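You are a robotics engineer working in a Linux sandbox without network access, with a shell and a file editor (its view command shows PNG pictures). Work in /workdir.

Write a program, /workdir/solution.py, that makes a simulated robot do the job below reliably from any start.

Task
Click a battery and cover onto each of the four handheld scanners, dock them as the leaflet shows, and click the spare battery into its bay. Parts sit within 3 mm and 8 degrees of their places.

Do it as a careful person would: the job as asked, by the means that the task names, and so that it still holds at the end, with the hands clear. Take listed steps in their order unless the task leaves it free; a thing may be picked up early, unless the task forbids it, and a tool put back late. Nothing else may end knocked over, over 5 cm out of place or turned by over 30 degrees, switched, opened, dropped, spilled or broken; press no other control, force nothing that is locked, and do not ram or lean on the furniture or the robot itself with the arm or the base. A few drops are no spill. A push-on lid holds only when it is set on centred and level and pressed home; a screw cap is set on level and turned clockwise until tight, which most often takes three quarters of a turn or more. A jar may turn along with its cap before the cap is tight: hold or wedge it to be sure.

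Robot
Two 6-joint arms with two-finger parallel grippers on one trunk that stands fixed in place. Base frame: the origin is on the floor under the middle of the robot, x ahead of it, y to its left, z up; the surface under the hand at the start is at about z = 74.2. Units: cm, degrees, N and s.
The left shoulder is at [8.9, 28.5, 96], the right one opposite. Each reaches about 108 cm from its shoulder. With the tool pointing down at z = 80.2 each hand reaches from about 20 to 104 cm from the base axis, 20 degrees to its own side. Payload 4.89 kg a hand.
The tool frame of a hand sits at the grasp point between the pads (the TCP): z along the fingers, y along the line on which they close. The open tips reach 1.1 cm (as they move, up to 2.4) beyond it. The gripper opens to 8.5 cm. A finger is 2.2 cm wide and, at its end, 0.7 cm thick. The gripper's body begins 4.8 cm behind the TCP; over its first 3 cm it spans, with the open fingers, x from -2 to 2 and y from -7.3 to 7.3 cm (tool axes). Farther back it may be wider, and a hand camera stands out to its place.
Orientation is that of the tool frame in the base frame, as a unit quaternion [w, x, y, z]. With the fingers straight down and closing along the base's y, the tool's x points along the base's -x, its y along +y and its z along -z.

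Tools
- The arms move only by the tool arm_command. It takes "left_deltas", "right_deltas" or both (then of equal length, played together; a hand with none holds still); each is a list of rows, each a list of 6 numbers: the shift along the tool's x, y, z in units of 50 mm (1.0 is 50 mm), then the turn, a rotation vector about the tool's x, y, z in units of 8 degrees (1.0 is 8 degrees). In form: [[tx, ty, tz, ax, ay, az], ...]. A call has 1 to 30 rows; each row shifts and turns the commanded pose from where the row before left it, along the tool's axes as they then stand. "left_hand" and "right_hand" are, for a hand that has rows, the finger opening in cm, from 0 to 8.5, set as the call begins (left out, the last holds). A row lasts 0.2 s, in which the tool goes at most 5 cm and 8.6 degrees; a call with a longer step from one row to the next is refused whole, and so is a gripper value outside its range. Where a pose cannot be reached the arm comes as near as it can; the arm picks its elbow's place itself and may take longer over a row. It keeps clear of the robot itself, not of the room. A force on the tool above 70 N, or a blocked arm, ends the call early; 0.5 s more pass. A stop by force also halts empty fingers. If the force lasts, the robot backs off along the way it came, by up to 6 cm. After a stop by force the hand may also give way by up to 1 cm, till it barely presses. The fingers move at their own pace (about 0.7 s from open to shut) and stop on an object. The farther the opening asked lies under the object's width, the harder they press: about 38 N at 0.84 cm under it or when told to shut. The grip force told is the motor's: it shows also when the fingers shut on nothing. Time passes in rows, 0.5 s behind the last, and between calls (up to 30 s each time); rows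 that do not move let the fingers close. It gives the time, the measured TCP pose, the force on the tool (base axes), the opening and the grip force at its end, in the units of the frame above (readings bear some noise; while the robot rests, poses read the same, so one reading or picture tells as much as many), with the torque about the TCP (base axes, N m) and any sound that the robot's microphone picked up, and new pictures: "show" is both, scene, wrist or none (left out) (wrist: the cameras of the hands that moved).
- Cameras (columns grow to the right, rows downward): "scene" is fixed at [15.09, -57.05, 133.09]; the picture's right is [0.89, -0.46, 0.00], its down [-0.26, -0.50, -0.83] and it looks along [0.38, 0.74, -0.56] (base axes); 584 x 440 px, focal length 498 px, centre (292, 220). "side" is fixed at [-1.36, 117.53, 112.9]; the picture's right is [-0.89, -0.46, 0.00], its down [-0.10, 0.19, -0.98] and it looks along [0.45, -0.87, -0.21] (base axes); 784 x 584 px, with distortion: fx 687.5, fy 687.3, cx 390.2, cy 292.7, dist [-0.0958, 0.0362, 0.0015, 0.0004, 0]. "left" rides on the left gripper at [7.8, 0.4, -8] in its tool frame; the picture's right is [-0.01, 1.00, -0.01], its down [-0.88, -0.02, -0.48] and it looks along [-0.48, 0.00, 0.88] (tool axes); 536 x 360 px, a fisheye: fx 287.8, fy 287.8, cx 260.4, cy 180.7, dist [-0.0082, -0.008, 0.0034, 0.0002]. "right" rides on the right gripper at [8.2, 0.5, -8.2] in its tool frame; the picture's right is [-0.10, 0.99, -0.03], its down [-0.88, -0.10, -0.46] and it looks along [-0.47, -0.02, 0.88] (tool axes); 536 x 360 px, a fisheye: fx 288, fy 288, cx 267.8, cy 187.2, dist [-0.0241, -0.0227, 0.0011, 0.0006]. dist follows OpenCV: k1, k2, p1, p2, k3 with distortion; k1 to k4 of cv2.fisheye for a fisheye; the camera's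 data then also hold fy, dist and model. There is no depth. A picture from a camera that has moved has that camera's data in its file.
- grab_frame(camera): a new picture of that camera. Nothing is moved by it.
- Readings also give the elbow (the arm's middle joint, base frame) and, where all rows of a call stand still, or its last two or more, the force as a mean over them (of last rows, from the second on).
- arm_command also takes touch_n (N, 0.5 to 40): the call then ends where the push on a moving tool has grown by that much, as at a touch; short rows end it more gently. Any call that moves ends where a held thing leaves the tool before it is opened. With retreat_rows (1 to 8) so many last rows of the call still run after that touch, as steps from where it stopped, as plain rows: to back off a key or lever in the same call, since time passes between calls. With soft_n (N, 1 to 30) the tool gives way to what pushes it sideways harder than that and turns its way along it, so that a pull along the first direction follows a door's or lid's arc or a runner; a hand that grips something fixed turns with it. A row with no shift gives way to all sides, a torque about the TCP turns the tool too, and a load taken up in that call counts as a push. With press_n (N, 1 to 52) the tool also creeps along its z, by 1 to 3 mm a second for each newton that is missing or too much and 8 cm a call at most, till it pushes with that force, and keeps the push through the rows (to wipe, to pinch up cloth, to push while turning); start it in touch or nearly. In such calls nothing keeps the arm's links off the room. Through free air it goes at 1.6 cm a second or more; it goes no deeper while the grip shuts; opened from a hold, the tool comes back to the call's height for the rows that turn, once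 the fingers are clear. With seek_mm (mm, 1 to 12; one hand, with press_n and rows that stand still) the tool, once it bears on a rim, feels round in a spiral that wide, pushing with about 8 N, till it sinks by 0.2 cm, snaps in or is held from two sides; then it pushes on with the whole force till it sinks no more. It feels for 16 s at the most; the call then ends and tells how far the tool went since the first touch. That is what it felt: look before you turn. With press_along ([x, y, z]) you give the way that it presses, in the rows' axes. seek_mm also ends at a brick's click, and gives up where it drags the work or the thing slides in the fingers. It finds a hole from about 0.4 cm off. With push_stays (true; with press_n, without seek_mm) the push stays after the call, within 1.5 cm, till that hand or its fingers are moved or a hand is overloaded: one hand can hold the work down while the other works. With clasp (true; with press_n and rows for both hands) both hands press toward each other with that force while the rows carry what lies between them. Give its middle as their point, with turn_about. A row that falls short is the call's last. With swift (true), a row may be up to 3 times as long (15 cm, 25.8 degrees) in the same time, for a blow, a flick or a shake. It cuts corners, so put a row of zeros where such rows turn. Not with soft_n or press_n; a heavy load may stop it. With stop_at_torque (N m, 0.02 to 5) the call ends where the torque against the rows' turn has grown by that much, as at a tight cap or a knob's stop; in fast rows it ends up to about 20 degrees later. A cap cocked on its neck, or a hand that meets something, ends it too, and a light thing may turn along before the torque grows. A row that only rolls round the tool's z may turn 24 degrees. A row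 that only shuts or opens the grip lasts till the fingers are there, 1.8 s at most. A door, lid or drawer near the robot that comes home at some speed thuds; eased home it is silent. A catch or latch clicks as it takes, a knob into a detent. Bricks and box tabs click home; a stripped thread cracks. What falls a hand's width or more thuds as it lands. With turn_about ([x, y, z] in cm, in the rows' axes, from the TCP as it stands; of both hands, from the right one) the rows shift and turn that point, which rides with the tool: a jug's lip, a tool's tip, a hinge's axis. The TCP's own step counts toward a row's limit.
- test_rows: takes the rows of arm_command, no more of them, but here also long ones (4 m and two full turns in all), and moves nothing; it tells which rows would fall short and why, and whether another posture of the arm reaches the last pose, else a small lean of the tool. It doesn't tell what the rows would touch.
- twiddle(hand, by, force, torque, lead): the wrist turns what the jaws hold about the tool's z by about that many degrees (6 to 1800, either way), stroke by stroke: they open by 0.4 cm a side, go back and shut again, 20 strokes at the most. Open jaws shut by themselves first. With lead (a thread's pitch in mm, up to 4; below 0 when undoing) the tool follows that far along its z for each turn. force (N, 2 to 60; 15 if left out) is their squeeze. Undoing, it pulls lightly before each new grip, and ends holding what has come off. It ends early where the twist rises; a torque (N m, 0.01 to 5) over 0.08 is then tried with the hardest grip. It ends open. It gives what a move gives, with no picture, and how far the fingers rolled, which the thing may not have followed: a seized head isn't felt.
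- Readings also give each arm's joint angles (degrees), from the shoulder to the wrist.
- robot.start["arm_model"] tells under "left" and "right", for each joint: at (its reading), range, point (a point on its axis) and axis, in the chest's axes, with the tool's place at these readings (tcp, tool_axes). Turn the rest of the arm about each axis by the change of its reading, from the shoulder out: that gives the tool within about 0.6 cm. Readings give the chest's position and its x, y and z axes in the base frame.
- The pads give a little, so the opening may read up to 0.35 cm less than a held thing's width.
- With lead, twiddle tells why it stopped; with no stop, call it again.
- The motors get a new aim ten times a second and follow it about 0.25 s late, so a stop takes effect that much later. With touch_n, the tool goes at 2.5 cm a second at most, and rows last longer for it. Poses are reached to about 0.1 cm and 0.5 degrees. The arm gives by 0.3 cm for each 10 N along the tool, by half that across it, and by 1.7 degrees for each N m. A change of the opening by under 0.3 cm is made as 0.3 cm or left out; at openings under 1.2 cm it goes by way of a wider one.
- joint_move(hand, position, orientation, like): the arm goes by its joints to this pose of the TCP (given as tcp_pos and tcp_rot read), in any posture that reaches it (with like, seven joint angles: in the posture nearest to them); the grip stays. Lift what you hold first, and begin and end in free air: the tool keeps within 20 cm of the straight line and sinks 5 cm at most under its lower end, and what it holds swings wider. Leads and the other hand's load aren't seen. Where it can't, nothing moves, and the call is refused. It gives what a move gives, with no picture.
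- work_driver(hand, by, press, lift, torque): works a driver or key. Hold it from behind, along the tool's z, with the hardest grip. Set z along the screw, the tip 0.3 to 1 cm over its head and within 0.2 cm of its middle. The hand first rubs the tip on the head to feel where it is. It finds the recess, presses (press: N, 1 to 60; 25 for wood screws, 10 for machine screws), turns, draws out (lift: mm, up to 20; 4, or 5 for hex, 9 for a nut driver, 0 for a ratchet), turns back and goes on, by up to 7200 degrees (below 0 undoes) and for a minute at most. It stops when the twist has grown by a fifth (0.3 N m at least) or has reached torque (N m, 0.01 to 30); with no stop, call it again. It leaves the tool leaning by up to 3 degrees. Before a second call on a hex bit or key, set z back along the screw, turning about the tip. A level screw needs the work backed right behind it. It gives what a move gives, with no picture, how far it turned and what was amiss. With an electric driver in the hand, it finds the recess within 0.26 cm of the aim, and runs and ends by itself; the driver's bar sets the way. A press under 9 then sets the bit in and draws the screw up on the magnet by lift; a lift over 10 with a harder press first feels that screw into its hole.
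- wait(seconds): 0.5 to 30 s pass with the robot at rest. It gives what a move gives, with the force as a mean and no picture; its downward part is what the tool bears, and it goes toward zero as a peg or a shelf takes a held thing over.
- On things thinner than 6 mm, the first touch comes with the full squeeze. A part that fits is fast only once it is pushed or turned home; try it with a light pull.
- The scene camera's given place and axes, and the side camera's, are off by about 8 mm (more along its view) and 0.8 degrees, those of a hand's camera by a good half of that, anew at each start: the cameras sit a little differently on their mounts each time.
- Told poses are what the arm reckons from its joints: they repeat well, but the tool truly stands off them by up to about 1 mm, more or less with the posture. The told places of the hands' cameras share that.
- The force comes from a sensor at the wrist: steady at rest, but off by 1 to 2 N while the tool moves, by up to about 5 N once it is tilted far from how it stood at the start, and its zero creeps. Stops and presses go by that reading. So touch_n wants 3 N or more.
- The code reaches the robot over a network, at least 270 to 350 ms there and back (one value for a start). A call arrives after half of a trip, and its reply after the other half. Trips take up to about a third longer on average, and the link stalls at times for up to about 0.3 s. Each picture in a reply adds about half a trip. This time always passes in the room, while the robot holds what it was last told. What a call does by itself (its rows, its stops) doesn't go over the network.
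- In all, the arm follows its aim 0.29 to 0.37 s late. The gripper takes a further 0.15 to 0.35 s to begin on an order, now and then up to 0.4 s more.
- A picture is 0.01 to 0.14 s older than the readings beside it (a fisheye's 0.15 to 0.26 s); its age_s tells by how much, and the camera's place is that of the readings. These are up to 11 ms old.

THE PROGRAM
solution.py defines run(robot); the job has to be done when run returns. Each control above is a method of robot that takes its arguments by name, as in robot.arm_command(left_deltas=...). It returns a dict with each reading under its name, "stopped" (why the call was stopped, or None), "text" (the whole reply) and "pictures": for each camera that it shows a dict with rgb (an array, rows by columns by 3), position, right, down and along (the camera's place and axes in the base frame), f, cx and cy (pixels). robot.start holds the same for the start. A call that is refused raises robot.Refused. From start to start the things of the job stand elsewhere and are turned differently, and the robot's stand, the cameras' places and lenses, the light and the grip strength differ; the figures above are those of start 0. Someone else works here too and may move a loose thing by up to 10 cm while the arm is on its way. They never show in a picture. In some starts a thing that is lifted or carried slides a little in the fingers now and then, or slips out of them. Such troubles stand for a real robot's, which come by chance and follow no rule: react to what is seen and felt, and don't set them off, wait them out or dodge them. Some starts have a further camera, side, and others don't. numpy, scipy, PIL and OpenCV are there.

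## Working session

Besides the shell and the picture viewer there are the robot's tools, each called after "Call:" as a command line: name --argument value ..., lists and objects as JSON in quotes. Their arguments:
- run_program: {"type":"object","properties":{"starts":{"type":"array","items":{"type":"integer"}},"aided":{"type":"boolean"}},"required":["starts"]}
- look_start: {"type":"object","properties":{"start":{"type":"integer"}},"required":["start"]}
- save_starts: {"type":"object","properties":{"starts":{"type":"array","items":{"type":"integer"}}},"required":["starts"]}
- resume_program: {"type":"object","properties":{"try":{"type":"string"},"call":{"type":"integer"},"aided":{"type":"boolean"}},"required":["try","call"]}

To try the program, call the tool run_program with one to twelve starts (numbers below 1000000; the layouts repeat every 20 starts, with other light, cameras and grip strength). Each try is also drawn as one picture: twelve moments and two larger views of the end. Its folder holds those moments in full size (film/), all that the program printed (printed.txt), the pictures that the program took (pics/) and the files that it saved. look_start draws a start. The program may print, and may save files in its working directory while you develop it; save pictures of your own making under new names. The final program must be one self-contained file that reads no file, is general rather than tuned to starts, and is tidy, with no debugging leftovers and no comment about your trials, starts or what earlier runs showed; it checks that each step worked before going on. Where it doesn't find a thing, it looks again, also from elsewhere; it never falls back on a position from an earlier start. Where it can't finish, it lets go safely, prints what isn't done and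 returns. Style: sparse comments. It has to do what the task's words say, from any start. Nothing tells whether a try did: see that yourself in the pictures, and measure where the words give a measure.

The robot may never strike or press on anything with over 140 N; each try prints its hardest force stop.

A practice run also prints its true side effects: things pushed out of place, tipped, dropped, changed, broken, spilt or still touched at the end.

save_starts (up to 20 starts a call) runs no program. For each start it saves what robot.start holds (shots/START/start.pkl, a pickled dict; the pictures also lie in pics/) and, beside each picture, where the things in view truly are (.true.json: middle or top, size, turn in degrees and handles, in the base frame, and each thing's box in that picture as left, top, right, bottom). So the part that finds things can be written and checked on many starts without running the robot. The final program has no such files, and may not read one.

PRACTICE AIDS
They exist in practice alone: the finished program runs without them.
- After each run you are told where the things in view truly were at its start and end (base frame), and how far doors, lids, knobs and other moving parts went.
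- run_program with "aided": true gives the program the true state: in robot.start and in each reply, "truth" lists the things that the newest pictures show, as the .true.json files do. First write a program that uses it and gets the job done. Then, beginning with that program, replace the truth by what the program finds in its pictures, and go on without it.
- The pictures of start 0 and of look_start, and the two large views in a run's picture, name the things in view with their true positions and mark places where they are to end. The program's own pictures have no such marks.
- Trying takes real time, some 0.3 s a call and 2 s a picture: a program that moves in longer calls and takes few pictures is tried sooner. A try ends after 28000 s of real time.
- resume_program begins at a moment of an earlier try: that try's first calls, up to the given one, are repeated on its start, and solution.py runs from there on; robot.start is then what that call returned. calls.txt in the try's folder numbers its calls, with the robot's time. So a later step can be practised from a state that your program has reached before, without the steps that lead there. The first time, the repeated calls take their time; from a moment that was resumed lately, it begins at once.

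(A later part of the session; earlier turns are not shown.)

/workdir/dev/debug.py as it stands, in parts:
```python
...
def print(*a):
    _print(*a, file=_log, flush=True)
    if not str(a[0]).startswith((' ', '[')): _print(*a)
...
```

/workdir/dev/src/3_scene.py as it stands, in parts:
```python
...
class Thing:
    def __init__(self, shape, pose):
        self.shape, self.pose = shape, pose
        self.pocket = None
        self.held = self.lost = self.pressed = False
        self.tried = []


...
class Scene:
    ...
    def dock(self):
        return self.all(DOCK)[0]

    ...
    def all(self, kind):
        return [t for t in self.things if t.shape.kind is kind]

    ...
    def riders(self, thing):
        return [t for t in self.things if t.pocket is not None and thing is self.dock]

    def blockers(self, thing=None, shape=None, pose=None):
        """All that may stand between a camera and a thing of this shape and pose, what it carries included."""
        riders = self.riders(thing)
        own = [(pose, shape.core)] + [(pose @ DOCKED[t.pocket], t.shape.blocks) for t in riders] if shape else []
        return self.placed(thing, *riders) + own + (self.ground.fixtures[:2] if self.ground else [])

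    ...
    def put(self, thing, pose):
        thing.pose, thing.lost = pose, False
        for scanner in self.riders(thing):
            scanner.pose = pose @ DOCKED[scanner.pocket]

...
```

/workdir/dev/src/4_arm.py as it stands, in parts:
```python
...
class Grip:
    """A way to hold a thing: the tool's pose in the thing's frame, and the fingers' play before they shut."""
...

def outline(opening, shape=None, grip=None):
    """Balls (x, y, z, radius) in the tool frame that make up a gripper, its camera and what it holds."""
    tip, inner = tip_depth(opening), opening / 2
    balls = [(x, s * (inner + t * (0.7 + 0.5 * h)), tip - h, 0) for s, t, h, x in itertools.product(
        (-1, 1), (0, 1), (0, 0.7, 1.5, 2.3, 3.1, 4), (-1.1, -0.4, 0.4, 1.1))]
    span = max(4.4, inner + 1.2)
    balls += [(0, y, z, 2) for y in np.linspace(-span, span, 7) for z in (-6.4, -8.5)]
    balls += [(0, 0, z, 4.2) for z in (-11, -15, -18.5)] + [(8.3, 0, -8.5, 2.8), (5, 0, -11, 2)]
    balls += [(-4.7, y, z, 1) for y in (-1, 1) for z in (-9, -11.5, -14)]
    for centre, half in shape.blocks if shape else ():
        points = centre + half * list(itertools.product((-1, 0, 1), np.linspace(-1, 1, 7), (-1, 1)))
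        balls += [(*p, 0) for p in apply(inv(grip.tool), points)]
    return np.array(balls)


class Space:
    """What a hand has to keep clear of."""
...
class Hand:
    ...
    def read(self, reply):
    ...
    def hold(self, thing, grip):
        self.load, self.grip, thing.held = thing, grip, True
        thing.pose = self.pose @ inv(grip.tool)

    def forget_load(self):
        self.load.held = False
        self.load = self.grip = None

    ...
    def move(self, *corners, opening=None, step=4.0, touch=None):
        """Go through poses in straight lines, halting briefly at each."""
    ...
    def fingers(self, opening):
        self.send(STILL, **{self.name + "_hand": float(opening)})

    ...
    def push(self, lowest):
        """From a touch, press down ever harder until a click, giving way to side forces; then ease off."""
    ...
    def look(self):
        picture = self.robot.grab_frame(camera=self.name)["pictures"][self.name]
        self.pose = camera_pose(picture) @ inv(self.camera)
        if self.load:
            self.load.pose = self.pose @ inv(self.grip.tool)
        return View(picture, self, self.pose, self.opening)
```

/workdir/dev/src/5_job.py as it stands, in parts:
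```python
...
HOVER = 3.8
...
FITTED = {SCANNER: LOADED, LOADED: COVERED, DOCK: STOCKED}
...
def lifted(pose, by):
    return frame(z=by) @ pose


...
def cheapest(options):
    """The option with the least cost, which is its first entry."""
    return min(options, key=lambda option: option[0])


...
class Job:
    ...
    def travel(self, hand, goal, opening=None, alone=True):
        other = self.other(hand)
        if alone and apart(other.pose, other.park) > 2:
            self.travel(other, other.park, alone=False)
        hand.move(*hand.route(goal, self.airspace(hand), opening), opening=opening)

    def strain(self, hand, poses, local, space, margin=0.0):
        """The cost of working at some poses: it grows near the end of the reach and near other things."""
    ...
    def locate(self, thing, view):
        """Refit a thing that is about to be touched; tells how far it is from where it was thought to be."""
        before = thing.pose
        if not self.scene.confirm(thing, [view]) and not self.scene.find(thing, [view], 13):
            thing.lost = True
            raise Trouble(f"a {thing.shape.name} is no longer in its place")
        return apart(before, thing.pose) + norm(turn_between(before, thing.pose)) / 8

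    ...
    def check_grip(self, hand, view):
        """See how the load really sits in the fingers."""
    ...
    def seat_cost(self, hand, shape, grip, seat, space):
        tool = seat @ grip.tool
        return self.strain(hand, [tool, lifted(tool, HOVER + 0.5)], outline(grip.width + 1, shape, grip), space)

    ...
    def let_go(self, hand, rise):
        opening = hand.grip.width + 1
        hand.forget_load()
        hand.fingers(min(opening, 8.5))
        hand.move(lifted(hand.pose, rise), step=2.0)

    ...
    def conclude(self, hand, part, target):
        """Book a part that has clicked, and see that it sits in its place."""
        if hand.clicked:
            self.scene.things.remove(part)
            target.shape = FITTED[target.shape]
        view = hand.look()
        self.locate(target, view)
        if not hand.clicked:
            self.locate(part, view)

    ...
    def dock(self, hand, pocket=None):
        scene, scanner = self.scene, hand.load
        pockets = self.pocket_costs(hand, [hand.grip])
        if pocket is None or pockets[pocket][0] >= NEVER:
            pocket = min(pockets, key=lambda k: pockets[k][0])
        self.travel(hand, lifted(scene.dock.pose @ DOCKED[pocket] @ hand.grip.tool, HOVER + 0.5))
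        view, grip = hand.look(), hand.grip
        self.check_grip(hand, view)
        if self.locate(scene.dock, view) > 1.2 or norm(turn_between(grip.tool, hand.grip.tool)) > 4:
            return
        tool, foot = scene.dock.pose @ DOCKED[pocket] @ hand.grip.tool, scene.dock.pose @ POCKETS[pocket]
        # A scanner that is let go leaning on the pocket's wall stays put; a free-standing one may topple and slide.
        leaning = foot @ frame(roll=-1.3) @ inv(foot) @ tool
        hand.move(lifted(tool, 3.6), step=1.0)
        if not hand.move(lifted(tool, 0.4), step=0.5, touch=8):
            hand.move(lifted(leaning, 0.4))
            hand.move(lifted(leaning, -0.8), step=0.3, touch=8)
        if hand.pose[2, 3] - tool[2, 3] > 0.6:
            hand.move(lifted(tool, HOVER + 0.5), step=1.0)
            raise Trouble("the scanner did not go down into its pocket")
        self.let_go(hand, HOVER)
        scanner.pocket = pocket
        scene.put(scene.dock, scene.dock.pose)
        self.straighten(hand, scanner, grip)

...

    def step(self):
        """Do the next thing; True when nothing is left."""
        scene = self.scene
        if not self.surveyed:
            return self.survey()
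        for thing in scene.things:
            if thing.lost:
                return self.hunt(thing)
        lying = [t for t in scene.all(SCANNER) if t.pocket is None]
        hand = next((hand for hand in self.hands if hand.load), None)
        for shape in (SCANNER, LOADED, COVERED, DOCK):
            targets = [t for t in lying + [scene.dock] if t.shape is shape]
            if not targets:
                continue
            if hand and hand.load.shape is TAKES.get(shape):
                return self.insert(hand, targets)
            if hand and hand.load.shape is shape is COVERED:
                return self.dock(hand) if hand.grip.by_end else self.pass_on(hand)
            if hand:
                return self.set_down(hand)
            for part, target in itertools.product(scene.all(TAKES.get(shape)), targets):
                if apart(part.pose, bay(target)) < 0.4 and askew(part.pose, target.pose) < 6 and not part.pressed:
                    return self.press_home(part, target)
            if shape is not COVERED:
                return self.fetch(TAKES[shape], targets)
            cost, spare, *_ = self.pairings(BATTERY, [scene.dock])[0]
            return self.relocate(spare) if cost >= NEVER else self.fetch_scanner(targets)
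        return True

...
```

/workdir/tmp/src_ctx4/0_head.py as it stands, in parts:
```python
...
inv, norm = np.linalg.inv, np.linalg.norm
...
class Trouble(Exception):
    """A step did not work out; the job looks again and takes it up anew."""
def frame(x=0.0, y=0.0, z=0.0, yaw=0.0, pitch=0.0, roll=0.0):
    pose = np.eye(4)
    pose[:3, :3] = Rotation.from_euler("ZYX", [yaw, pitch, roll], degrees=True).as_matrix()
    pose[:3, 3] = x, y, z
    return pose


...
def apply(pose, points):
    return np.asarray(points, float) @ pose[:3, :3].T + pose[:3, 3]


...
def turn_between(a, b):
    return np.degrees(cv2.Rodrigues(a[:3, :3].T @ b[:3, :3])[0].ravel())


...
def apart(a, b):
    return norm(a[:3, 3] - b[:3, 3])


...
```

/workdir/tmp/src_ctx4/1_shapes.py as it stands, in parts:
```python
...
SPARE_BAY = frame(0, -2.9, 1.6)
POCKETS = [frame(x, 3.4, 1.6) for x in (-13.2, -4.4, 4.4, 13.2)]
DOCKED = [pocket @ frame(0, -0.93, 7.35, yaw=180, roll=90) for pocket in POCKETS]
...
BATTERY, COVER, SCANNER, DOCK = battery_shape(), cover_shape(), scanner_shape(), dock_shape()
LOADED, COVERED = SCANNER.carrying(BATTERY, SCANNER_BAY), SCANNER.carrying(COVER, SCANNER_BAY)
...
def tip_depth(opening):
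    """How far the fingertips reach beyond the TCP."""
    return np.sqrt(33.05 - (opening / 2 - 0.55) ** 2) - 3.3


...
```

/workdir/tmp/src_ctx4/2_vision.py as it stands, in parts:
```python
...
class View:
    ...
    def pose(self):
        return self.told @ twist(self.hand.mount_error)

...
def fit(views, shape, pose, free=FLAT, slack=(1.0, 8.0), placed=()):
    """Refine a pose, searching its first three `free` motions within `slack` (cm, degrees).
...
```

```bash
cd /workdir/dev; cat t18.py; python3 t18.py '020_start221' | cut -c1-200; python3 t18.py '020_start217' | cut -c1-200; sed -n '/docked/,$p' ../runs/020_start217/log.txt | head -30 | cut -c1-160
```

```text
from off import *
for d in sorted(glob.glob('../runs/'+sys.argv[1])):
    r=d.split('/')[-1]; fs=sorted(glob.glob(d+'/v*.pkl')); H={}
    for f in fs[30:]:
        p=pickle.load(open(f,'rb')); T=p['truth']; D=[t for t in T if t['name']=='charging dock']
        if not D: continue
        Dp=frame(*D[0]['centre'],D[0]['yaw'])
        for t in T:
            q=apply(inv(Dp),t['centre'])
            if t['name']=='handheld scanner' and t['tilt']>80 and q[2]<6.9: H.setdefault(round((q[0]+13.2)/8.8),[]).append(t['tilt']-90)
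    L=[l.split()[1:] for l in open(d+'/log.txt') if '] dock' in l]
    print(r,{k:''.join(map(str,v))[:14] for k,v in H.items()},[(l[0],l[2][0],l[3] if len(l)>3 else '') for l in L])
020_start221 {0: '1111111111111', 3: '222222225', 1: '22225', 2: '5'} [('#181]', 'l', '0'), ('#184]', 'l', ''), ('#207]', 'r', '3'), ('#231]', 'l', '1'), ('#256]', 'l', '2')]
020_start217 {3: '22222225905905', 1: '2220000000'} [('#222]', 'r', '3'), ('#246]', 'l', '1'), ('#271]', 'r', '2')]
  docked [ 0.03 -0.31  0.22] [ 2.1   0.   -0.05] 0.8265895953757225
[562s #232] pick right COVERED(60.9,-2.7,-84) grip(w5.6,p0.9,lean0,c0.7)
    v50 confirm COVERED(60.9,-2.7,-84) True sup 0.95 shown 0.95 err [-0.07  0.   -0.11] yaw -0.2 tilt 0
[577s #238] pass_on right 1
    v51 grip COVERED shift [-0.02  0.17 -0.06] turn [ 0.75 -0.    0.1 ] sup 0.87/0.87 shown 0.61 
[598s #246] dock left 1
    v52 grip COVERED shift [ 0.03 -0.27  0.16] turn [-0.15 -0.   -0.19] sup 0.91/0.91 shown 0.85 
    v52 confirm DOCK(77.2,6.9,-85) True sup 0.87 shown 0.70 err [ 0.03  0.01 -0.11] yaw -0.2 tilt 0
      #253 touch_n=8 z=88.9 F=[-0.6, 0.3, 0.5] op=5.6 heard=None 
    v53 confirm DOCK(77.2,6.9,-85) True sup 0.93 shown 0.67 err [ 0.02  0.02 -0.11] yaw -0.2 tilt 0
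  docked [ 0.01 -0.2   0.17] [ 1.98  0.   -0.14] 0.8461538461538461
[620s #256] pick left COVERED(58.6,14.4,-75) grip(w5.6,p0.9,lean0,c0.7)
    v54 confirm COVERED(58.6,14.4,-75) True sup 0.89 shown 1.00 err [ 0.   -0.04 -0.11] yaw -0.3 tilt 0
[638s #262] pass_on left 2
    v55 grip COVERED shift [ 0.03  0.01 -0.08] turn [ 0.02  0.   -0.01] sup 0.86/0.86 shown 0.84 
[664s #271] dock right 2
      #273 touch_n=None z=94.31 F=[1.4, 2.2, 0.8] op=0.0 heard=None stopped in row 11 (right hand): the held thing left the tool; the commanded pose is now the 
the scanner slipped out of the right hand
[673s #273] hunt COVERED(72.3,3.6,135)
[673s #273] inspect . 32 0
    v56 search COVERED []
    v56 FIND COVERED(72.3,3.6,135) False err [-7.16 -7.29  5.78] yaw 39.9 tilt 90
[682s #276] inspect . 38 80
    v57 search COVERED []
    v57 FIND COVERED(72.3,3.6,135) False err [-7.16 -7.29  5.78] yaw 39.9 tilt 90
[686s #278] inspect . 38 -80
    v58 search COVERED []
    v58 FIND COVERED(72.3,3.6,135) False err [-7.16 -7.29  5.78] yaw 39.9 tilt 90
[693s #280] overview
    v62 confirm DOCK(77.2,6.9,-85) True sup 0.94 shown 0.77 err [ 0.01  0.   -0.11] yaw -0.4 tilt 0
```

```bash
cd /workdir/dev; cat > ex8.py <<'E'
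def _run(robot):
    job=Job(robot); scene=job.scene; hand=next(h for h in job.hands if h.load); scanner=hand.load; grip0=hand.grip
    pocket=int(np.argmin([apart(scene.dock.pose@p,scanner.pose) for p in POCKETS]))
    def state():
        T=robot.grab_frame(camera=hand.name)['truth']; D=[t for t in T if t['name']=='charging dock'][0]
        return sorted((round((apply(inv(frame(*D['centre'],D['yaw'])),t['centre'])[0]+13.2)/8.8),t['tilt']) for t in T if t['name']=='handheld scanner')
    for y,a,mode in ((0,-1.3,1),(0.08,0,1),(0.16,0,1),(0.25,0,1),(0.35,0,1),(0.25,0.5,1),(0.35,1,1),(0.16,-0.5,1),(0.16,0,0),(0.25,0,0),(0.25,0,2),(0.16,0,2)):
        view=hand.look(); job.check_grip(hand,view); job.locate(scene.dock,view); grip=hand.grip
        seat=scene.dock.pose@DOCKED[pocket]; tool=seat@grip.tool; foot=scene.dock.pose@POCKETS[pocket]
        lean=foot@frame(y=y,roll=a)@inv(foot)@tool
        hand.move(lifted(tool,3.6),step=1.0)
        hand.move(lifted(tool,0.3),step=0.5,touch=8); f0=hand.force
        hand.move(lifted(lean,0.3)); f1=hand.force
        if mode==0: hand.move(lifted(lean,-0.8),step=0.3,touch=8)
        else: hand.move(lifted(lean,-0.8),step=0.06,touch=4)
        dz=hand.pose[2,3]-lean[2,3]; f2=hand.force
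        job.check_grip(hand,hand.look()); held=inv(seat)@scanner.pose
        hand.forget_load()
        if mode==2: hand.fingers(5.2); hand.fingers(5.55); hand.fingers(5.9)
        hand.fingers(6.6); hand.move(lifted(hand.pose,3.8),step=2)
        view=hand.look(); pose,sup,shown=fit([view],COVERED,seat,(2,3,0,1,5),(0.7,6),scene.blockers(scanner,COVERED,seat))
        print(f'{y},{a},{mode} dz {dz:.2f} F',(f1-f0)@foot[:3,:3],(f2-f0)@foot[:3,:3],f'held foot {apply(held,(0,-7.35,0))[2]:.2f} {turn_between(np.eye(4),held)[0]:.1f} seen foot {apply(inv(seat)@pose,(0,-7.35,0))[2]:.2f} mid {(inv(seat)@pose)[2,3]:.2f} {turn_between(seat,pose)[0]:.1f}',[t for k,t in state()])
        hand.move(pose@grip0.tool,touch=6); hand.fingers(0); hand.hold(scanner,grip0); hand.move(lifted(seat@grip0.tool,0.3)); hand.move(lifted(seat@grip0.tool,HOVER+.5),step=1)
E
python3 res.py 020_start221 53 ex8.py
```

```text
call 259 500383
```

Call:
resume_program --try "020_start221" --call 259 --aided true

```text
start 221: the program ran to its end; ended at 908 s after 175 calls; force stops 0; side effects: hs unit3 is still touched; picture: runs/021_start221/film.png
truly, at the start (base frame, cm): charging dock middle [77.1, -7.5, 76.2], turned -102.0 degrees; handheld scanner middle [87.7, -12.6, 75.2], turned -20.0 degrees; handheld scanner middle [58.4, -1.1, 75.2], turned -105.0 degrees; handheld scanner middle [57.2, -12.3, 75.2], turned -103.0 degrees; handheld scanner middle [56.9, -21.2, 75.2], turned -105.0 degrees; scanner battery middle [66.9, 10.7, 74.7], turned -164.0 degrees; scanner battery middle [58.3, 8.7, 74.7], turned 119.0 degrees; scanner battery middle [79.2, 16.8, 74.7], turned -60.0 degrees; scanner battery middle [100.8, 19.7, 74.7], turned 129.0 degrees; scanner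 battery middle [80.3, -34.6, 74.7], turned -109.0 degrees; battery cover middle [48.0, -34.7, 74.9], turned 9.0 degrees; battery cover middle [58.1, -32.2, 74.9], turned -27.0 degrees; battery cover middle [69.7, -34.8, 74.9], turned 118.0 degrees; battery cover middle [61.6, 19.7, 74.9], turned -133.0 degrees; small parcel middle [55.2, -48.2, 78.1], turned -97.0 degrees; small parcel middle [54.4, -56.3, 78.7], turned -96.0 degrees
truly, at the end (base frame, cm): charging dock middle [77.1, -7.5, 76.2], turned -102.0 degrees; handheld scanner middle [83.9, 4.6, 82.9], turned 78.0 degrees; handheld scanner middle [78.2, -21.2, 82.9], turned 78.0 degrees; handheld scanner middle [79.5, -12.5, 87.5], turned 77.0 degrees; handheld scanner middle [82.0, -4.0, 82.9], turned 78.0 degrees; scanner battery middle [80.8, -12.8, 88.1], turned -103.0 degrees; scanner battery middle [79.6, -21.5, 83.4], turned 78.0 degrees; scanner battery middle [83.4, -4.3, 83.4], turned -102.0 degrees; scanner battery middle [100.8, 19.7, 74.7], turned 129.0 degrees; scanner battery middle [85.2, 4.3, 83.4], turned -102.0 degrees; battery cover middle [81.0, -12.8, 88.1], turned 77.0 degrees; battery cover middle [83.6, -4.3, 83.4], turned -102.0 degrees; battery cover middle [85.4, 4.2, 83.4], turned 78.0 degrees; battery cover middle [79.8, -21.6, 83.4], turned -102.0 degrees; scanner leaflet middle [103.6, -12.7, 87.4], turned -104.0 degrees; small parcel middle [54.4, -56.3, 78.7], turned -96.0 degrees
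0,-1.3,1 dz -0.19 F [-0.17 -1.98 -0.7 ] [-0.59 -1.05  0.1 ] held foot -0.12 1.4 seen foot -0.24 mid 0.51 5.9 [91, 92, 95, 95]
0.08,0,1 dz -0.16 F [-0.25 -0.26 -1.1 ] [-0.98  0.71  0.4 ] held foot -0.11 0.6 seen foot -0.27 mid 0.49 5.9 [92, 92, 95, 95]
0.16,0,1 dz -0.19 F [ 1.01 -2.23 -0.2 ] [ 1.17 -2.51  1.6 ] held foot -0.08 0.7 seen foot -0.23 mid 0.54 6.1 [92, 92, 95, 95]
0.25,0,1 dz -0.19 F [ 1.61 -3.13  0.4 ] [ 0.53 -1.93  0.  ] held foot -0.12 1.6 seen foot -0.23 mid 0.55 6.1 [95, 95, 95, 95]
0.35,0,1 dz -0.17 F [-0.81 -3.76  0.3 ] [ 0.21 -0.47  0.7 ] held foot -0.18 2.5 seen foot -0.27 mid 0.50 6.0 [95, 95, 95, 95]
0.25,0.5,1 dz -0.17 F [ 0.59 -3.56 -0.1 ] [ 0.37 -2.58  1.9 ] held foot -0.12 1.2 seen foot -0.05 mid 0.08 1.1 [95, 95, 91, 95]
0.35,1,1 dz -0.17 F [ 0.67 -2.1  -0.6 ] [ 0.09 -0.39  0.7 ] held foot -0.12 1.0 seen foot -0.04 mid 0.10 1.0 [95, 95, 91, 95]
0.16,-0.5,1 dz -0.19 F [-1.   -2.88 -0.9 ] [ 0.21 -0.47  0.4 ] held foot -0.15 1.8 seen foot -0.27 mid 0.50 6.0 [95, 95, 95, 95]
0.16,0,0 dz -0.19 F [ 0.45 -2.97  1.1 ] [0.33 0.38 1.7 ] held foot -0.17 1.5 seen foot -0.26 mid 0.51 6.0 [95, 95, 95, 95]
0.25,0,0 dz -0.21 F [-1.04 -2.69  1.1 ] [-0.81  0.43  1.5 ] held foot -0.15 1.7 seen foot -0.24 mid 0.52 6.0 [95, 95, 95, 95]
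0.25,0,2 dz -0.17 F [-0.33 -3.15 -0.7 ] [ 0.82 -0.94  1.2 ] held foot -0.14 1.4 seen foot -0.26 mid 0.50 6.0 [95, 95, 95, 95]
0.16,0,2 dz -0.20 F [ 0.69 -3.12  0.7 ] [ 0.46 -1.64 -0.5 ] held foot -0.14 1.1 seen foot -0.24 mid 0.52 5.9 [95, 95, 95, 95]
tilts [([83.9, 4.6, 82.9], 95), ([78.2, -21.2, 82.9], 95), ([79.5, -12.5, 87.5], 90), ([82.0, -4.0, 82.9], 95)]
cpu 2 calls 434 pics 89 clock 908.2
```

```bash
cd /workdir/dev; grep -l "push" ex*.py; cat > ex9.py <<'E'
def _run(robot):
    job=Job(robot); scene=job.scene; hand=next(h for h in job.hands if h.load); scanner=hand.load; grip0=hand.grip
    pocket=int(np.argmin([apart(scene.dock.pose@p,scanner.pose) for p in POCKETS]))
    def state():
        T=robot.grab_frame(camera=hand.name)['truth']; D=[t for t in T if t['name']=='charging dock'][0]
        return sorted((round((apply(inv(frame(*D['centre'],D['yaw'])),t['centre'])[0]+13.2)/8.8),t['tilt']) for t in T if t['name']=='handheld scanner')
    for y,a,mode in ((-0.05,0.5,1),(0.1,0.5,1)):
        view=hand.look(); job.check_grip(hand,view); job.locate(scene.dock,view); grip=hand.grip
        seat=scene.dock.pose@DOCKED[pocket]; tool=seat@grip.tool; foot=scene.dock.pose@POCKETS[pocket]
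        lean=foot@frame(y=y,roll=a)@inv(foot)@tool
        hand.move(lifted(tool,3.6),step=1.0)
        hand.move(lifted(tool,0.3),step=0.5,touch=8); f0=hand.force
        hand.move(lifted(lean,0.3)); f1=hand.force
        hand.move(lifted(lean,-0.8),step=0.06,touch=4)
        dz=hand.pose[2,3]-lean[2,3]; f2=hand.force; hand.clicked=False
        hand.push(tool[2,3]-1.5); print('clicked',hand.clicked)
        job.check_grip(hand,hand.look()); held=inv(seat)@scanner.pose
        hand.forget_load()
        hand.fingers(6.6); hand.move(lifted(hand.pose,3.8),step=2)
        view=hand.look(); pose,sup,shown=fit([view],COVERED,seat,(2,3,0,1,5),(0.7,6),scene.blockers(scanner,COVERED,seat))
        print(f'{y},{a},{mode} dz {dz:.2f} F',(f1-f0)@foot[:3,:3],(f2-f0)@foot[:3,:3],f'held foot {apply(held,(0,-7.35,0))[2]:.2f} {turn_between(np.eye(4),held)[0]:.1f} seen foot {apply(inv(seat)@pose,(0,-7.35,0))[2]:.2f} mid {(inv(seat)@pose)[:3,3]} {turn_between(seat,pose)[0]:.1f}',[t for k,t in state()])
        hand.move(pose@grip0.tool,touch=6); hand.fingers(0); hand.hold(scanner,grip0); hand.move(lifted(seat@grip0.tool,0.3)); hand.move(lifted(seat@grip0.tool,HOVER+.5),step=1)
    print([t for t in robot.grab_frame(camera=hand.name)['truth'] if 'dock' in t['name'] or 'handheld' in t['name']][:2])
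E
python3 res.py 020_start221 53 ex9.py
```

```text
call 259 500326
```

Call:
resume_program --try "020_start221" --call 259 --aided true

```text
start 221: the program ran to its end; ended at 715 s after 48 calls; force stops 0; side effects: hs unit3 is still touched; picture: runs/022_start221/film.png
truly, at the start (base frame, cm): charging dock middle [77.1, -7.5, 76.2], turned -102.0 degrees; handheld scanner middle [87.7, -12.6, 75.2], turned -20.0 degrees; handheld scanner middle [58.4, -1.1, 75.2], turned -105.0 degrees; handheld scanner middle [57.2, -12.3, 75.2], turned -103.0 degrees; handheld scanner middle [56.9, -21.2, 75.2], turned -105.0 degrees; scanner battery middle [66.9, 10.7, 74.7], turned -164.0 degrees; scanner battery middle [58.3, 8.7, 74.7], turned 119.0 degrees; scanner battery middle [79.2, 16.8, 74.7], turned -60.0 degrees; scanner battery middle [100.8, 19.7, 74.7], turned 129.0 degrees; scanner battery middle [80.3, -34.6, 74.7], turned -109.0 degrees; battery cover middle [48.0, -34.7, 74.9], turned 9.0 degrees; battery cover middle [58.1, -32.2, 74.9], turned -27.0 degrees; battery cover middle [69.7, -34.8, 74.9], turned 118.0 degrees; battery cover middle [61.6, 19.7, 74.9], turned -133.0 degrees; small parcel middle [55.2, -48.2, 78.1], turned -97.0 degrees; small parcel middle [54.4, -56.3, 78.7], turned -96.0 degrees
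truly, at the end (base frame, cm): charging dock middle [77.1, -7.5, 76.2], turned -102.0 degrees; handheld scanner middle [83.5, 4.6, 82.9], turned 78.0 degrees; handheld scanner middle [78.2, -21.2, 82.9], turned 78.0 degrees; handheld scanner middle [79.5, -12.5, 87.5], turned 78.0 degrees; handheld scanner middle [82.0, -4.0, 82.9], turned 78.0 degrees; scanner battery middle [100.8, 19.7, 74.7], turned 129.0 degrees; battery cover middle [81.0, -12.8, 88.1], turned 78.0 degrees; battery cover middle [83.5, -4.3, 83.4], turned -102.0 degrees; battery cover middle [85.1, 4.3, 83.5], turned 78.0 degrees; battery cover middle [79.8, -21.6, 83.4], turned -102.0 degrees; scanner leaflet middle [103.6, -12.7, 87.4], turned -104.0 degrees; small parcel middle [54.4, -56.3, 78.7], turned -96.0 degrees; small parcel middle [55.2, -48.2, 78.1], turned -97.0 degrees; small parcel middle [53.6, -64.3, 77.4], turned -96.0 degrees; small parcel middle [52.8, -72.3, 78.5], turned 86.0 degrees; shallow parcel crate middle [60.6, -65.0, 77.0], turned -96.0 degrees
clicked False
-0.05,0.5,1 dz -0.19 F [-0.2  -0.04 -0.4 ] [-0.61 -0.03  1.3 ] held foot -0.25 1.6 seen foot -0.25 mid [-0.04 -0.12  0.53] 6.1 [92, 95, 95, 95]
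clicked False
0.1,0.5,1 dz -0.16 F [ 0.82 -0.94 -0.1 ] [0.35 1.2  1.  ] held foot -0.30 2.2 seen foot -0.30 mid [ 0.08 -0.08  0.48] 6.1 [92, 95, 95, 95]
tilts [([83.5, 4.6, 82.9], 92), ([78.2, -21.2, 82.9], 95), ([79.5, -12.5, 87.5], 90), ([82.0, -4.0, 82.9], 95)]
cpu 0 calls 307 pics 59 clock 714.8
```

```bash
cd /workdir/runs; cut -c1-150 022_start221/log.txt | head -40
```

```text
    v54 grip COVERED shift [-0.03 -0.13 -0.14] turn [-0.31 -0.   -0.29] sup 0.92/0.92 shown 0.85 
    v54 confirm DOCK(77.1,-7.4,-103) True sup 0.96 shown 0.68 err [ 0.05  0.1  -0.05] yaw -0.5 tilt 0
      #265 touch_n=4 z=89.12 F=[0.6, 0.8, -0.8] op=5.6 heard=None 
      #266 nudge [ 79.43 -12.41  89.12] [0.24 2.02 5.61] False
      #267 nudge [ 79.43 -12.37  89.11] [-0.38  1.5  13.29] False
      #268 nudge [ 79.49 -12.39  89.11] [ 0.28  1.51 18.55] False
      #269 nudge [ 79.58 -12.43  89.06] [ 1.67  2.01 25.75] False
      #270 nudge [ 79.58 -12.43  89.04] [ 2.67  0.54 31.84] False
      #271 nudge [ 79.6  -12.42  88.71] [ 0.65  1.35 33.73] False
      #272 nudge [ 79.57 -12.43  88.2 ] [ 0.58  1.27 33.82] False
      #273 nudge [ 79.54 -12.45  87.76] [ 0.14  1.84 33.55] False
      #274 nudge [ 79.61 -12.58  87.8 ] [ 2.49  0.47 -0.56] False
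clicked False
    v55 grip COVERED shift [ 0.01  1.46 -0.15] turn [2.65 0.   0.21] sup 0.91/0.91 shown 0.71 
-0.05,0.5,1 dz -0.19 F [-0.2  -0.04 -0.4 ] [-0.61 -0.03  1.3 ] held foot -0.25 1.6 seen foot -0.25 mid [-0.04 -0.12  0.53] 6.1 [92, 95, 95, 95]
    v57 grip COVERED shift [-0.02  0.07 -0.12] turn [ 1.01  0.   -0.15] sup 0.91/0.91 shown 0.85 
    v57 confirm DOCK(77.2,-7.4,-103) True sup 0.96 shown 0.68 err [ 0.08  0.1  -0.05] yaw -0.5 tilt 0
      #288 touch_n=4 z=88.97 F=[-0.4, -0.1, -1.1] op=5.6 heard=None 
      #289 nudge [ 79.46 -12.43  88.96] [-2.27  1.07  4.77] False
      #290 nudge [ 79.51 -12.38  88.95] [-1.35  1.19 12.54] False
      #291 nudge [ 79.51 -12.39  88.94] [-2.51  2.02 19.1 ] False
      #292 nudge [ 79.49 -12.39  88.92] [-1.   -0.02 25.69] False
      #293 nudge [ 79.52 -12.39  88.9 ] [-1.86  0.94 31.9 ] False
      #294 nudge [ 79.51 -12.4   88.45] [-0.68  0.92 33.31] False
      #295 nudge [ 79.48 -12.4   87.98] [-0.89 -1.1  33.55] False
      #296 nudge [ 79.45 -12.4   87.53] [-1.16  1.32 33.42] False
      #297 nudge [ 79.61 -12.43  87.54] [ 1.31 -0.29 -0.74] False
clicked False
    v58 grip COVERED shift [ 0.    1.54 -0.24] turn [ 3.53  0.   -0.03] sup 0.45/1.00 shown 0.57 
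0.1,0.5,1 dz -0.16 F [ 0.82 -0.94 -0.1 ] [0.35 1.2  1.  ] held foot -0.30 2.2 seen foot -0.30 mid [ 0.08 -0.08  0.48] 6.1 [92, 95, 95, 95]
[{'name': 'charging dock', 'centre': [77.1, -7.5, 76.2], 'size': [36.0, 12.6, 4.2], 'yaw': -102.0, 'tilt': 0, 'foot_top_z': [74.1, 78.3]}, {'name': 'h
tilts [([83.5, 4.6, 82.9], 92), ([78.2, -21.2, 82.9], 95), ([79.5, -12.5, 87.5], 90), ([82.0, -4.0, 82.9], 95)]
cpu 0 calls 307 pics 59 clock 714.8
```

```bash
cd /workdir/dev; cat > ed.py <<'E'
S='src/3_scene.py'; J='src/5_job.py'; A='src/4_arm.py'; V='src/2_vision.py'; H='src/0_head.py'; P='src/1_shapes.py'
def sub(f,a,b,n=1):
    s=open(f).read(); assert s.count(a)>=1,(f,a); assert n!=1 or s.count(a)==1,(f,a,s.count(a)); open(f,'w').write(s.replace(a,b))
def between(f,a,b,new):
    s=open(f).read(); assert s.count(a)==1,(f,a,s.count(a)); i=s.index(a); j=s.index(b,i+1) if b else len(s); open(f,'w').write(s[:i]+new+s[j:])
E
python3 - <<'E'
from ed import *
sub(P,"POCKETS = [frame(x, 3.4, 1.6)","POCKETS = [frame(x, 3.4, 1.4)")
between(J,"        tool, foot = scene.dock.pose @ DOCKED[pocket]","    def step(self):",'''        tool = scene.dock.pose @ DOCKED[pocket] @ frame(z=-0.05) @ hand.grip.tool
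        hand.move(lifted(tool, 3.8), step=1.0)
        if not hand.move(lifted(tool, 0.4), step=0.5, touch=8):
            hand.move(lifted(tool, -0.6), step=0.1, touch=4)
        if hand.pose[2, 3] - tool[2, 3] > 0.7:
            hand.move(lifted(tool, HOVER + 0.7), step=1.0)
            raise Trouble("the scanner did not go down into its pocket")
        self.let_go(hand, HOVER + 0.7)
        scanner.pocket, scanner.tried = pocket, []
        scene.put(scene.dock, scene.dock.pose)

    def straighten(self, scanner):
        """See that a docked scanner stands upright.

        Its battery may tip it against the pocket's back wall. Rocking it forward with a fingertip
        levers its foot up to that wall, where it has no room to lean.
        """
        scene = self.scene

        def at(prod, back, up):
            return scanner.pose @ frame(0, up, back) @ prod.tool

        space = Space(scene, scanner)
        cost, hand, prod = cheapest(
            (prod.cost + 0.02 * apart(scanner.pose, hand.pose)
             + self.strain(hand, [at(prod, 1.7, 2.5), at(prod, -1.5, 0)], outline(0), space), hand, prod)
            for hand in self.hands for prod in PRODS)
        self.travel(hand, at(prod, -2, 2.5), 0.0)
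        view = hand.look()
        self.locate(scene.dock, view)
        seat = scanner.pose
        pose, support, _ = fit([view], COVERED, seat, (2, 3, 0, 1, 5), (0.7, 6), scene.blockers(scanner, COVERED, seat))
        print('  docked', scanner.pocket, hand.name, round(prod.lean), (inv(seat) @ pose)[:3, 3], turn_between(seat, pose), support)
        if support < 0.5:
            scanner.pocket, scanner.lost = None, True
            raise Trouble("a scanner is not in its pocket")
        scanner.upright = turn_between(seat, pose)[0] < 1.0 or len(scanner.tried) > 2
        if not scanner.upright:
            scanner.tried.append((hand, prod))
            hand.move(at(prod, 1.7, 2.5))
            if not hand.move(at(prod, 1.7, 0), touch=5):
                hand.move(at(prod, -1.5, 0), step=0.2, touch=4)
                hand.move(at(prod, 0.5, 0), step=0.1)
            hand.move(lifted(hand.pose, 2.5))

''')
sub(J,"lifted(scene.dock.pose @ DOCKED[pocket] @ hand.grip.tool, HOVER + 0.5)","lifted(scene.dock.pose @ DOCKED[pocket] @ hand.grip.tool, HOVER + 0.7)")
sub(J,"[tool, lifted(tool, HOVER + 0.5)]","[tool, lifted(tool, HOVER + 0.7)]")
sub(A,'''

def outline(opening, shape''','''PRODS = [Grip(frame(0, 7.35, 1.88 + max(-lean, 0) / 60, roll=90) @ frame(yaw=-90, pitch=-lean)
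              @ frame(-1.1, 0, 1 - tip_depth(0), yaw), 0, 0, abs(lean - 12) / 12 + yaw / 60)
         for yaw in (0, 180) for lean in (12, 0, 26, -14)]


def outline(opening, shape''')
sub(S,"self.held = self.lost = self.pressed = False","self.held = self.lost = self.pressed = self.upright = False")
sub(J,'''            target.shape = FITTED[target.shape]
''','''            target.shape = FITTED[target.shape]
        for scanner in self.scene.riders(target):
            scanner.upright, scanner.tried = False, []
''')
sub(J,'''        for shape in (SCANNER, LOADED, COVERED, DOCK):
''','''        unchecked = [t for t in scene.all(SCANNER) if not t.upright]
        if unchecked and not lying and not hand:
            return self.straighten(min(unchecked, key=lambda t: t.pocket))
        for shape in (SCANNER, LOADED, COVERED, DOCK):
''')
E
python3 res.py 020_start221 53
```

```text
call 259 499401
```

Call:
resume_program --try "020_start221" --call 259 --aided true

```text
start 221: the program ran to its end; ended at 792 s after 74 calls; force stops 0; side effects: none; picture: runs/023_start221/film.png
truly, at the start (base frame, cm): charging dock middle [77.1, -7.5, 76.2], turned -102.0 degrees; handheld scanner middle [87.7, -12.6, 75.2], turned -20.0 degrees; handheld scanner middle [58.4, -1.1, 75.2], turned -105.0 degrees; handheld scanner middle [57.2, -12.3, 75.2], turned -103.0 degrees; handheld scanner middle [56.9, -21.2, 75.2], turned -105.0 degrees; scanner battery middle [66.9, 10.7, 74.7], turned -164.0 degrees; scanner battery middle [58.3, 8.7, 74.7], turned 119.0 degrees; scanner battery middle [79.2, 16.8, 74.7], turned -60.0 degrees; scanner battery middle [100.8, 19.7, 74.7], turned 129.0 degrees; scanner battery middle [80.3, -34.6, 74.7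], turned -109.0 degrees; battery cover middle [48.0, -34.7, 74.9], turned 9.0 degrees; battery cover middle [58.1, -32.2, 74.9], turned -27.0 degrees; battery cover middle [69.7, -34.8, 74.9], turned 118.0 degrees; battery cover middle [61.6, 19.7, 74.9], turned -133.0 degrees; small parcel middle [55.2, -48.2, 78.1], turned -97.0 degrees; small parcel middle [54.4, -56.3, 78.7], turned -96.0 degrees
truly, at the end (base frame, cm): charging dock middle [77.1, -7.5, 76.2], turned -102.0 degrees; handheld scanner middle [83.4, 4.7, 82.9], turned 78.0 degrees; handheld scanner middle [77.7, -21.1, 82.9], turned 78.0 degrees; handheld scanner middle [79.6, -12.5, 82.9], turned 78.0 degrees; handheld scanner middle [81.5, -3.9, 82.9], turned 78.0 degrees; scanner battery middle [74.2, -6.9, 76.2], turned 78.0 degrees; battery cover middle [81.2, -12.8, 83.5], turned 78.0 degrees; battery cover middle [83.0, -4.2, 83.5], turned -102.0 degrees; battery cover middle [84.9, 4.3, 83.5], turned 78.0 degrees; battery cover middle [79.3, -21.4, 83.5], turned -102.0 degrees; small parcel middle [54.4, -56.3, 78.7], turned -96.0 degrees; small parcel middle [55.2, -48.2, 78.1], turned -97.0 degrees; small parcel middle [53.6, -64.3, 77.4], turned -96.0 degrees; small parcel middle [52.8, -72.3, 78.5], turned 86.0 degrees; shallow parcel crate middle [60.6, -65.0, 77.0], turned -96.0 degrees; small parcel middle [68.2, -61.0, 78.3], turned 83.0 degrees
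done
tilts [([83.4, 4.7, 82.9], 90), ([77.7, -21.1, 82.9], 90), ([79.6, -12.5, 82.9], 90), ([81.5, -3.9, 82.9], 90)]
cpu 2 calls 333 pics 69 clock 792.1
```

```bash
cd /workdir/runs; grep -v nudge 023_start221/log.txt | cut -c1-150 | head -70
```

```text
[634s #260] dock left
    v54 grip COVERED shift [-0.03 -0.13 -0.14] turn [-0.32 -0.   -0.32] sup 0.92/0.92 shown 0.85 
    v54 confirm DOCK(77.2,-7.4,-103) True sup 0.95 shown 0.68 err [ 0.08  0.11 -0.05] yaw -0.5 tilt 0
      #265 touch_n=4 z=89.11 F=[0.4, 0.4, -0.4] op=5.6 heard=None 
    v55 confirm DOCK(77.0,-7.4,-103) True sup 0.95 shown 0.64 err [-0.05  0.11 -0.05] yaw -0.7 tilt 0
  docked 0 left 78 [ 0.03 -0.04  0.15] [ 1.8   0.   -0.05] 0.9428571428571428
      #272 touch_n=4 z=91.76 F=[1.7, -0.2, -1.5] op=0.0 heard=None 
    v56 confirm DOCK(77.1,-7.4,-103) True sup 0.92 shown 0.63 err [-0.04  0.12 -0.05] yaw -0.7 tilt 0
  docked 0 left 78 [ 0.04 -0.06  0.02] [ 0.29 -0.   -0.06] 0.8461538461538461
    v57 confirm DOCK(77.1,-7.4,-103) True sup 0.95 shown 0.68 err [ 0.02  0.11 -0.05] yaw -0.5 tilt 0
  docked 1 left 78 [ 0.08 -0.04  0.2 ] [ 2.04  0.   -0.13] 0.9130434782608695
      #281 touch_n=4 z=91.79 F=[1.9, -0.1, -1.8] op=0.0 heard=None 
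    v58 confirm DOCK(77.1,-7.4,-103) True sup 0.95 shown 0.69 err [ 0.03  0.13 -0.05] yaw -0.5 tilt 0
  docked 1 left 78 [ 0.08 -0.06  0.05] [ 0.3  -0.   -0.08] 0.8461538461538461
    v59 confirm DOCK(77.1,-7.5,-103) True sup 0.95 shown 0.62 err [-0.    0.03 -0.05] yaw -0.5 tilt 0
  docked 2 right 78 [0.04 0.15 0.48] [ 5.63  0.01 -0.17] 0.8189300411522634
    v60 confirm DOCK(77.1,-7.5,-102) True sup 0.92 shown 0.62 err [-0.03  0.04 -0.05] yaw -0.5 tilt 0
  docked 2 right 78 [ 0.05 -0.09  0.06] [ 0.18 -0.   -0.18] 0.9322033898305084
    v61 confirm DOCK(77.1,-7.5,-102) True sup 0.95 shown 0.66 err [ 0.    0.03 -0.05] yaw -0.4 tilt 0
  docked 3 right 78 [0.02 0.14 0.49] [ 5.75  0.01 -0.16] 0.8608695652173913
    v62 confirm DOCK(77.1,-7.5,-102) True sup 0.95 shown 0.66 err [ 0.02  0.02 -0.05] yaw -0.5 tilt 0
  docked 3 right 78 [ 0.02 -0.05  0.05] [ 0.16 -0.   -0.14] 0.9322033898305084
[728s #304] pick left BATTERY(101.1,19.6,129) grip(w3.6,p1.8,lean28,c7.8)
    v63 confirm BATTERY(100.8,19.9,129) True sup 1.00 shown 1.00 err [ 0.04  0.19 -0.  ] yaw -0.3 tilt 0
[746s #311] insert left [DOCK(77.1,-7.5,-102)]
    v64 grip BATTERY shift [-0.01  0.05  0.08] turn [-0.31  0.   -0.2 ] sup 0.98/0.98 shown 1.00 err [0.02 0.13 0.02] yaw -0.5 tilt 1
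    v64 confirm DOCK(77.1,-7.4,-103) True sup 0.82 shown 0.71 err [ 0.04  0.12 -0.05] yaw -0.6 tilt 0
      #315 touch_n=6 z=78.5 F=[1.7, 0.4, -0.8] op=3.58 heard=None 
    v65 confirm STOCKED(77.0,-7.4,-102) True sup 0.81 shown 0.77 err [-0.12  0.14 -0.05] yaw -0.5 tilt 0
    v66 confirm STOCKED(77.1,-7.4,-103) True sup 0.88 shown 0.62 err [-0.04  0.12 -0.05] yaw -0.7 tilt 0
  docked 0 left 78 [ 0.04 -0.06  0.03] [ 0.37  0.   -0.05] 0.9428571428571428
    v67 confirm STOCKED(77.1,-7.4,-103) True sup 0.89 shown 0.66 err [ 0.    0.14 -0.05] yaw -0.6 tilt 0
  docked 1 left 78 [ 0.08 -0.07  0.07] [ 0.41  0.   -0.09] 0.8461538461538461
    v68 confirm STOCKED(77.1,-7.5,-103) True sup 0.89 shown 0.62 err [-0.03 -0.01 -0.05] yaw -0.5 tilt 0
  docked 2 right 78 [ 0.05 -0.04  0.07] [ 0.23  0.   -0.12] 0.9428571428571428
    v69 confirm STOCKED(77.1,-7.5,-102) True sup 0.92 shown 0.65 err [-0.01  0.05 -0.05] yaw -0.4 tilt 0
  docked 3 right 78 [ 0.04 -0.08  0.07] [ 0.21 -0.   -0.19] 0.9428571428571428
done
tilts [([83.4, 4.7, 82.9], 90), ([77.7, -21.1, 82.9], 90), ([79.6, -12.5, 82.9], 90), ([81.5, -3.9, 82.9], 90)]
cpu 2 calls 333 pics 69 clock 792.1
```

```bash
cd /workdir/runs; sed -n '/v71 confirm/,/v74 FIND/p' 020_start219/log.txt | cut -c1-170; grep -A8 "insert.*LOADED" 020_start219/log.txt | grep "touch\|nudge" | head -8; grep "search COVER\|overview\|survey\|not all" 020_start218/log.txt | head -24 | cut -c1-150;  grep "search COVER\|overview\|survey\|not all" 020_start213/log.txt 020_start219/log.txt | cut -c22-150 | head -60
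```

```text
    v71 confirm COVER(64.4,2.5,52) False sup 0.56 shown 1.00 err [ 0.   -0.14 -0.78] yaw -0.2 tilt 18
    v71 search COVER [(0.48, 64.5, 2.8, 52)]
    v71 FIND COVER(64.5,2.8,52) True err [ 0.13  0.21 -0.78] yaw -0.2 tilt 18
[614s #246] insert left [LOADED(49.1,11.0,-58)]
    v72 grip COVER shift [-0.04  0.04  0.82] turn [  0.01 -16.89   0.43] sup 0.77/0.55 shown 1.00 err [0.02 0.07 0.01] yaw -0.4 tilt 17
    v72 confirm LOADED(49.2,11.0,-58) True sup 0.97 shown 0.33 err [ 0.01  0.06 -0.11] yaw -0.2 tilt 0
[619s #248] insert left [LOADED(49.2,11.0,-58)]
    v73 grip COVER shift [-0.   -0.   -0.01] turn [-0.    0.11 -0.02] sup 0.92/0.92 shown 1.00 err [0.05 0.04 0.02] yaw -0.4 tilt 1
    v73 confirm LOADED(49.2,11.0,-58) True sup 1.00 shown 0.26 err [ 0.01  0.07 -0.11] yaw -0.4 tilt 0
      #252 touch_n=6 z=77.79 F=[-0.8, 0.5, 0.5] op=6.73 heard=None 
the cover does not go into its bay
[628s #253] hunt LOADED(49.2,11.0,-58)
[628s #253] inspect . 32 0
    v74 search LOADED [(0.82, 49.2, 10.9, -58)]
    v74 FIND LOADED(49.2,10.9,-58) True err [-0.03  0.03 -0.11] yaw -0.4 tilt 0
      #176 touch_n=6 z=78.29 F=[0.4, -0.5, 1.4] op=4.73 heard=None 
      #177 nudge [44.67 32.51 78.28] [-1.45  0.12 13.5 ] False
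      #178 nudge [44.63 32.56 78.16] [-2.89 -1.23 22.34] True
      #179 nudge [44.63 32.56 78.16] [-0.04  0.18  3.14] True
      #193 touch_n=6 z=78.37 F=[-0.5, -0.5, 1.7] op=4.73 heard=None 
      #194 nudge [53.33  2.48 78.35] [-2.34 -2.06 11.26] False
      #195 nudge [53.33  2.49 78.34] [-3.32 -2.38 20.04] False
      #196 nudge [53.33  2.48 78.33] [-4.   -1.98 30.7 ] False
[0s #0] survey
[0s #0] overview
    v13 search COVER [(0.79, 80.0, 47.5, 151)]
    v14 search COVER []
    v15 search COVER []
[105s #34] overview
    v20 search COVER [(0.41, 94.2, -18.2, 97)]
[144s #47] overview
    v25 search COVER [(0.41, 94.2, -18.2, 97)]
[187s #60] overview
not all four covers are in sight
[216s #70] survey
[216s #70] overview
    v42 search COVER [(0.79, 80.0, 47.5, 151)]
    v43 search COVER [(0.43, 94.2, -18.2, 97), (0.33, 94.3, -20.4, 92)]
    v44 search COVER []
[328s #105] overview
    v49 search COVER [(0.4, 94.2, -18.3, 97), (0.36, 94.3, -20.4, 92)]
[365s #117] overview
    v54 search COVER [(0.4, 94.1, -18.2, 97), (0.34, 94.3, -20.4, 92)]
    v55 search COVER []
[415s #132] overview
not all four covers are in sight
[440s #142] survey
[0s #0] survey
[0s #0] overview
[25s #10] overview
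    v17 search COVER []
    v18 search COVER []
    v19 search COVER []
    v20 search COVER []
    v21 search COVER []
[139s #49] overview
    v26 search COVER []
    v27 search COVER []
    v28 search COVER []
    v29 search COVER []
    v30 search COVER []
    v31 search COVER []
    v32 search COVER []
    v33 search COVER []
    v34 search COVER []
    v35 search COVER []
    v36 search COVER []
[241s #85] overview
    v41 search COVER []
    v42 search COVER []
    v43 search COVER []
    v44 search COVER []
    v45 search COVER []
    v46 search COVER []
    v47 search COVER []
    v48 search COVER []
[327s #114] overview
not all four covers are in sight
[348s #123] survey
[348s #123] overview
    v65 search COVER [(0.7, 79.9, -8.0, 14)]
    v66 search COVER []
    v67 search COVER [(0.66, 51.8, -11.7, 27), (0.46, 52.1, -12.2, 28), (0.43, 52.1, -12.2, 28)]
[0s #0] survey
[0s #0] overview
    v13 search COVER []
    v14 search COVER []
    v15 search COVER []
    v16 search COVER []
[98s #36] overview
    v21 search COVER []
    v22 search COVER []
[138s #51] overview
    v27 search COVER []
    v28 search COVER []
[174s #65] overview
not all four covers are in sight
[195s #74] survey
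[195s #74] overview
    v67 search COVER [(0.38, 70.7, 0.8, 82)]
    v68 search COVER [(0.93, 70.7, 0.8, 82), (0.84, 70.7, 0.8, 82), (0.83, 70.7, 0.8, 82)]
    v70 search COVER [(0.47, 64.4, 2.5, 52)]
    v71 search COVER [(0.48, 64.5, 2.8, 52)]
```

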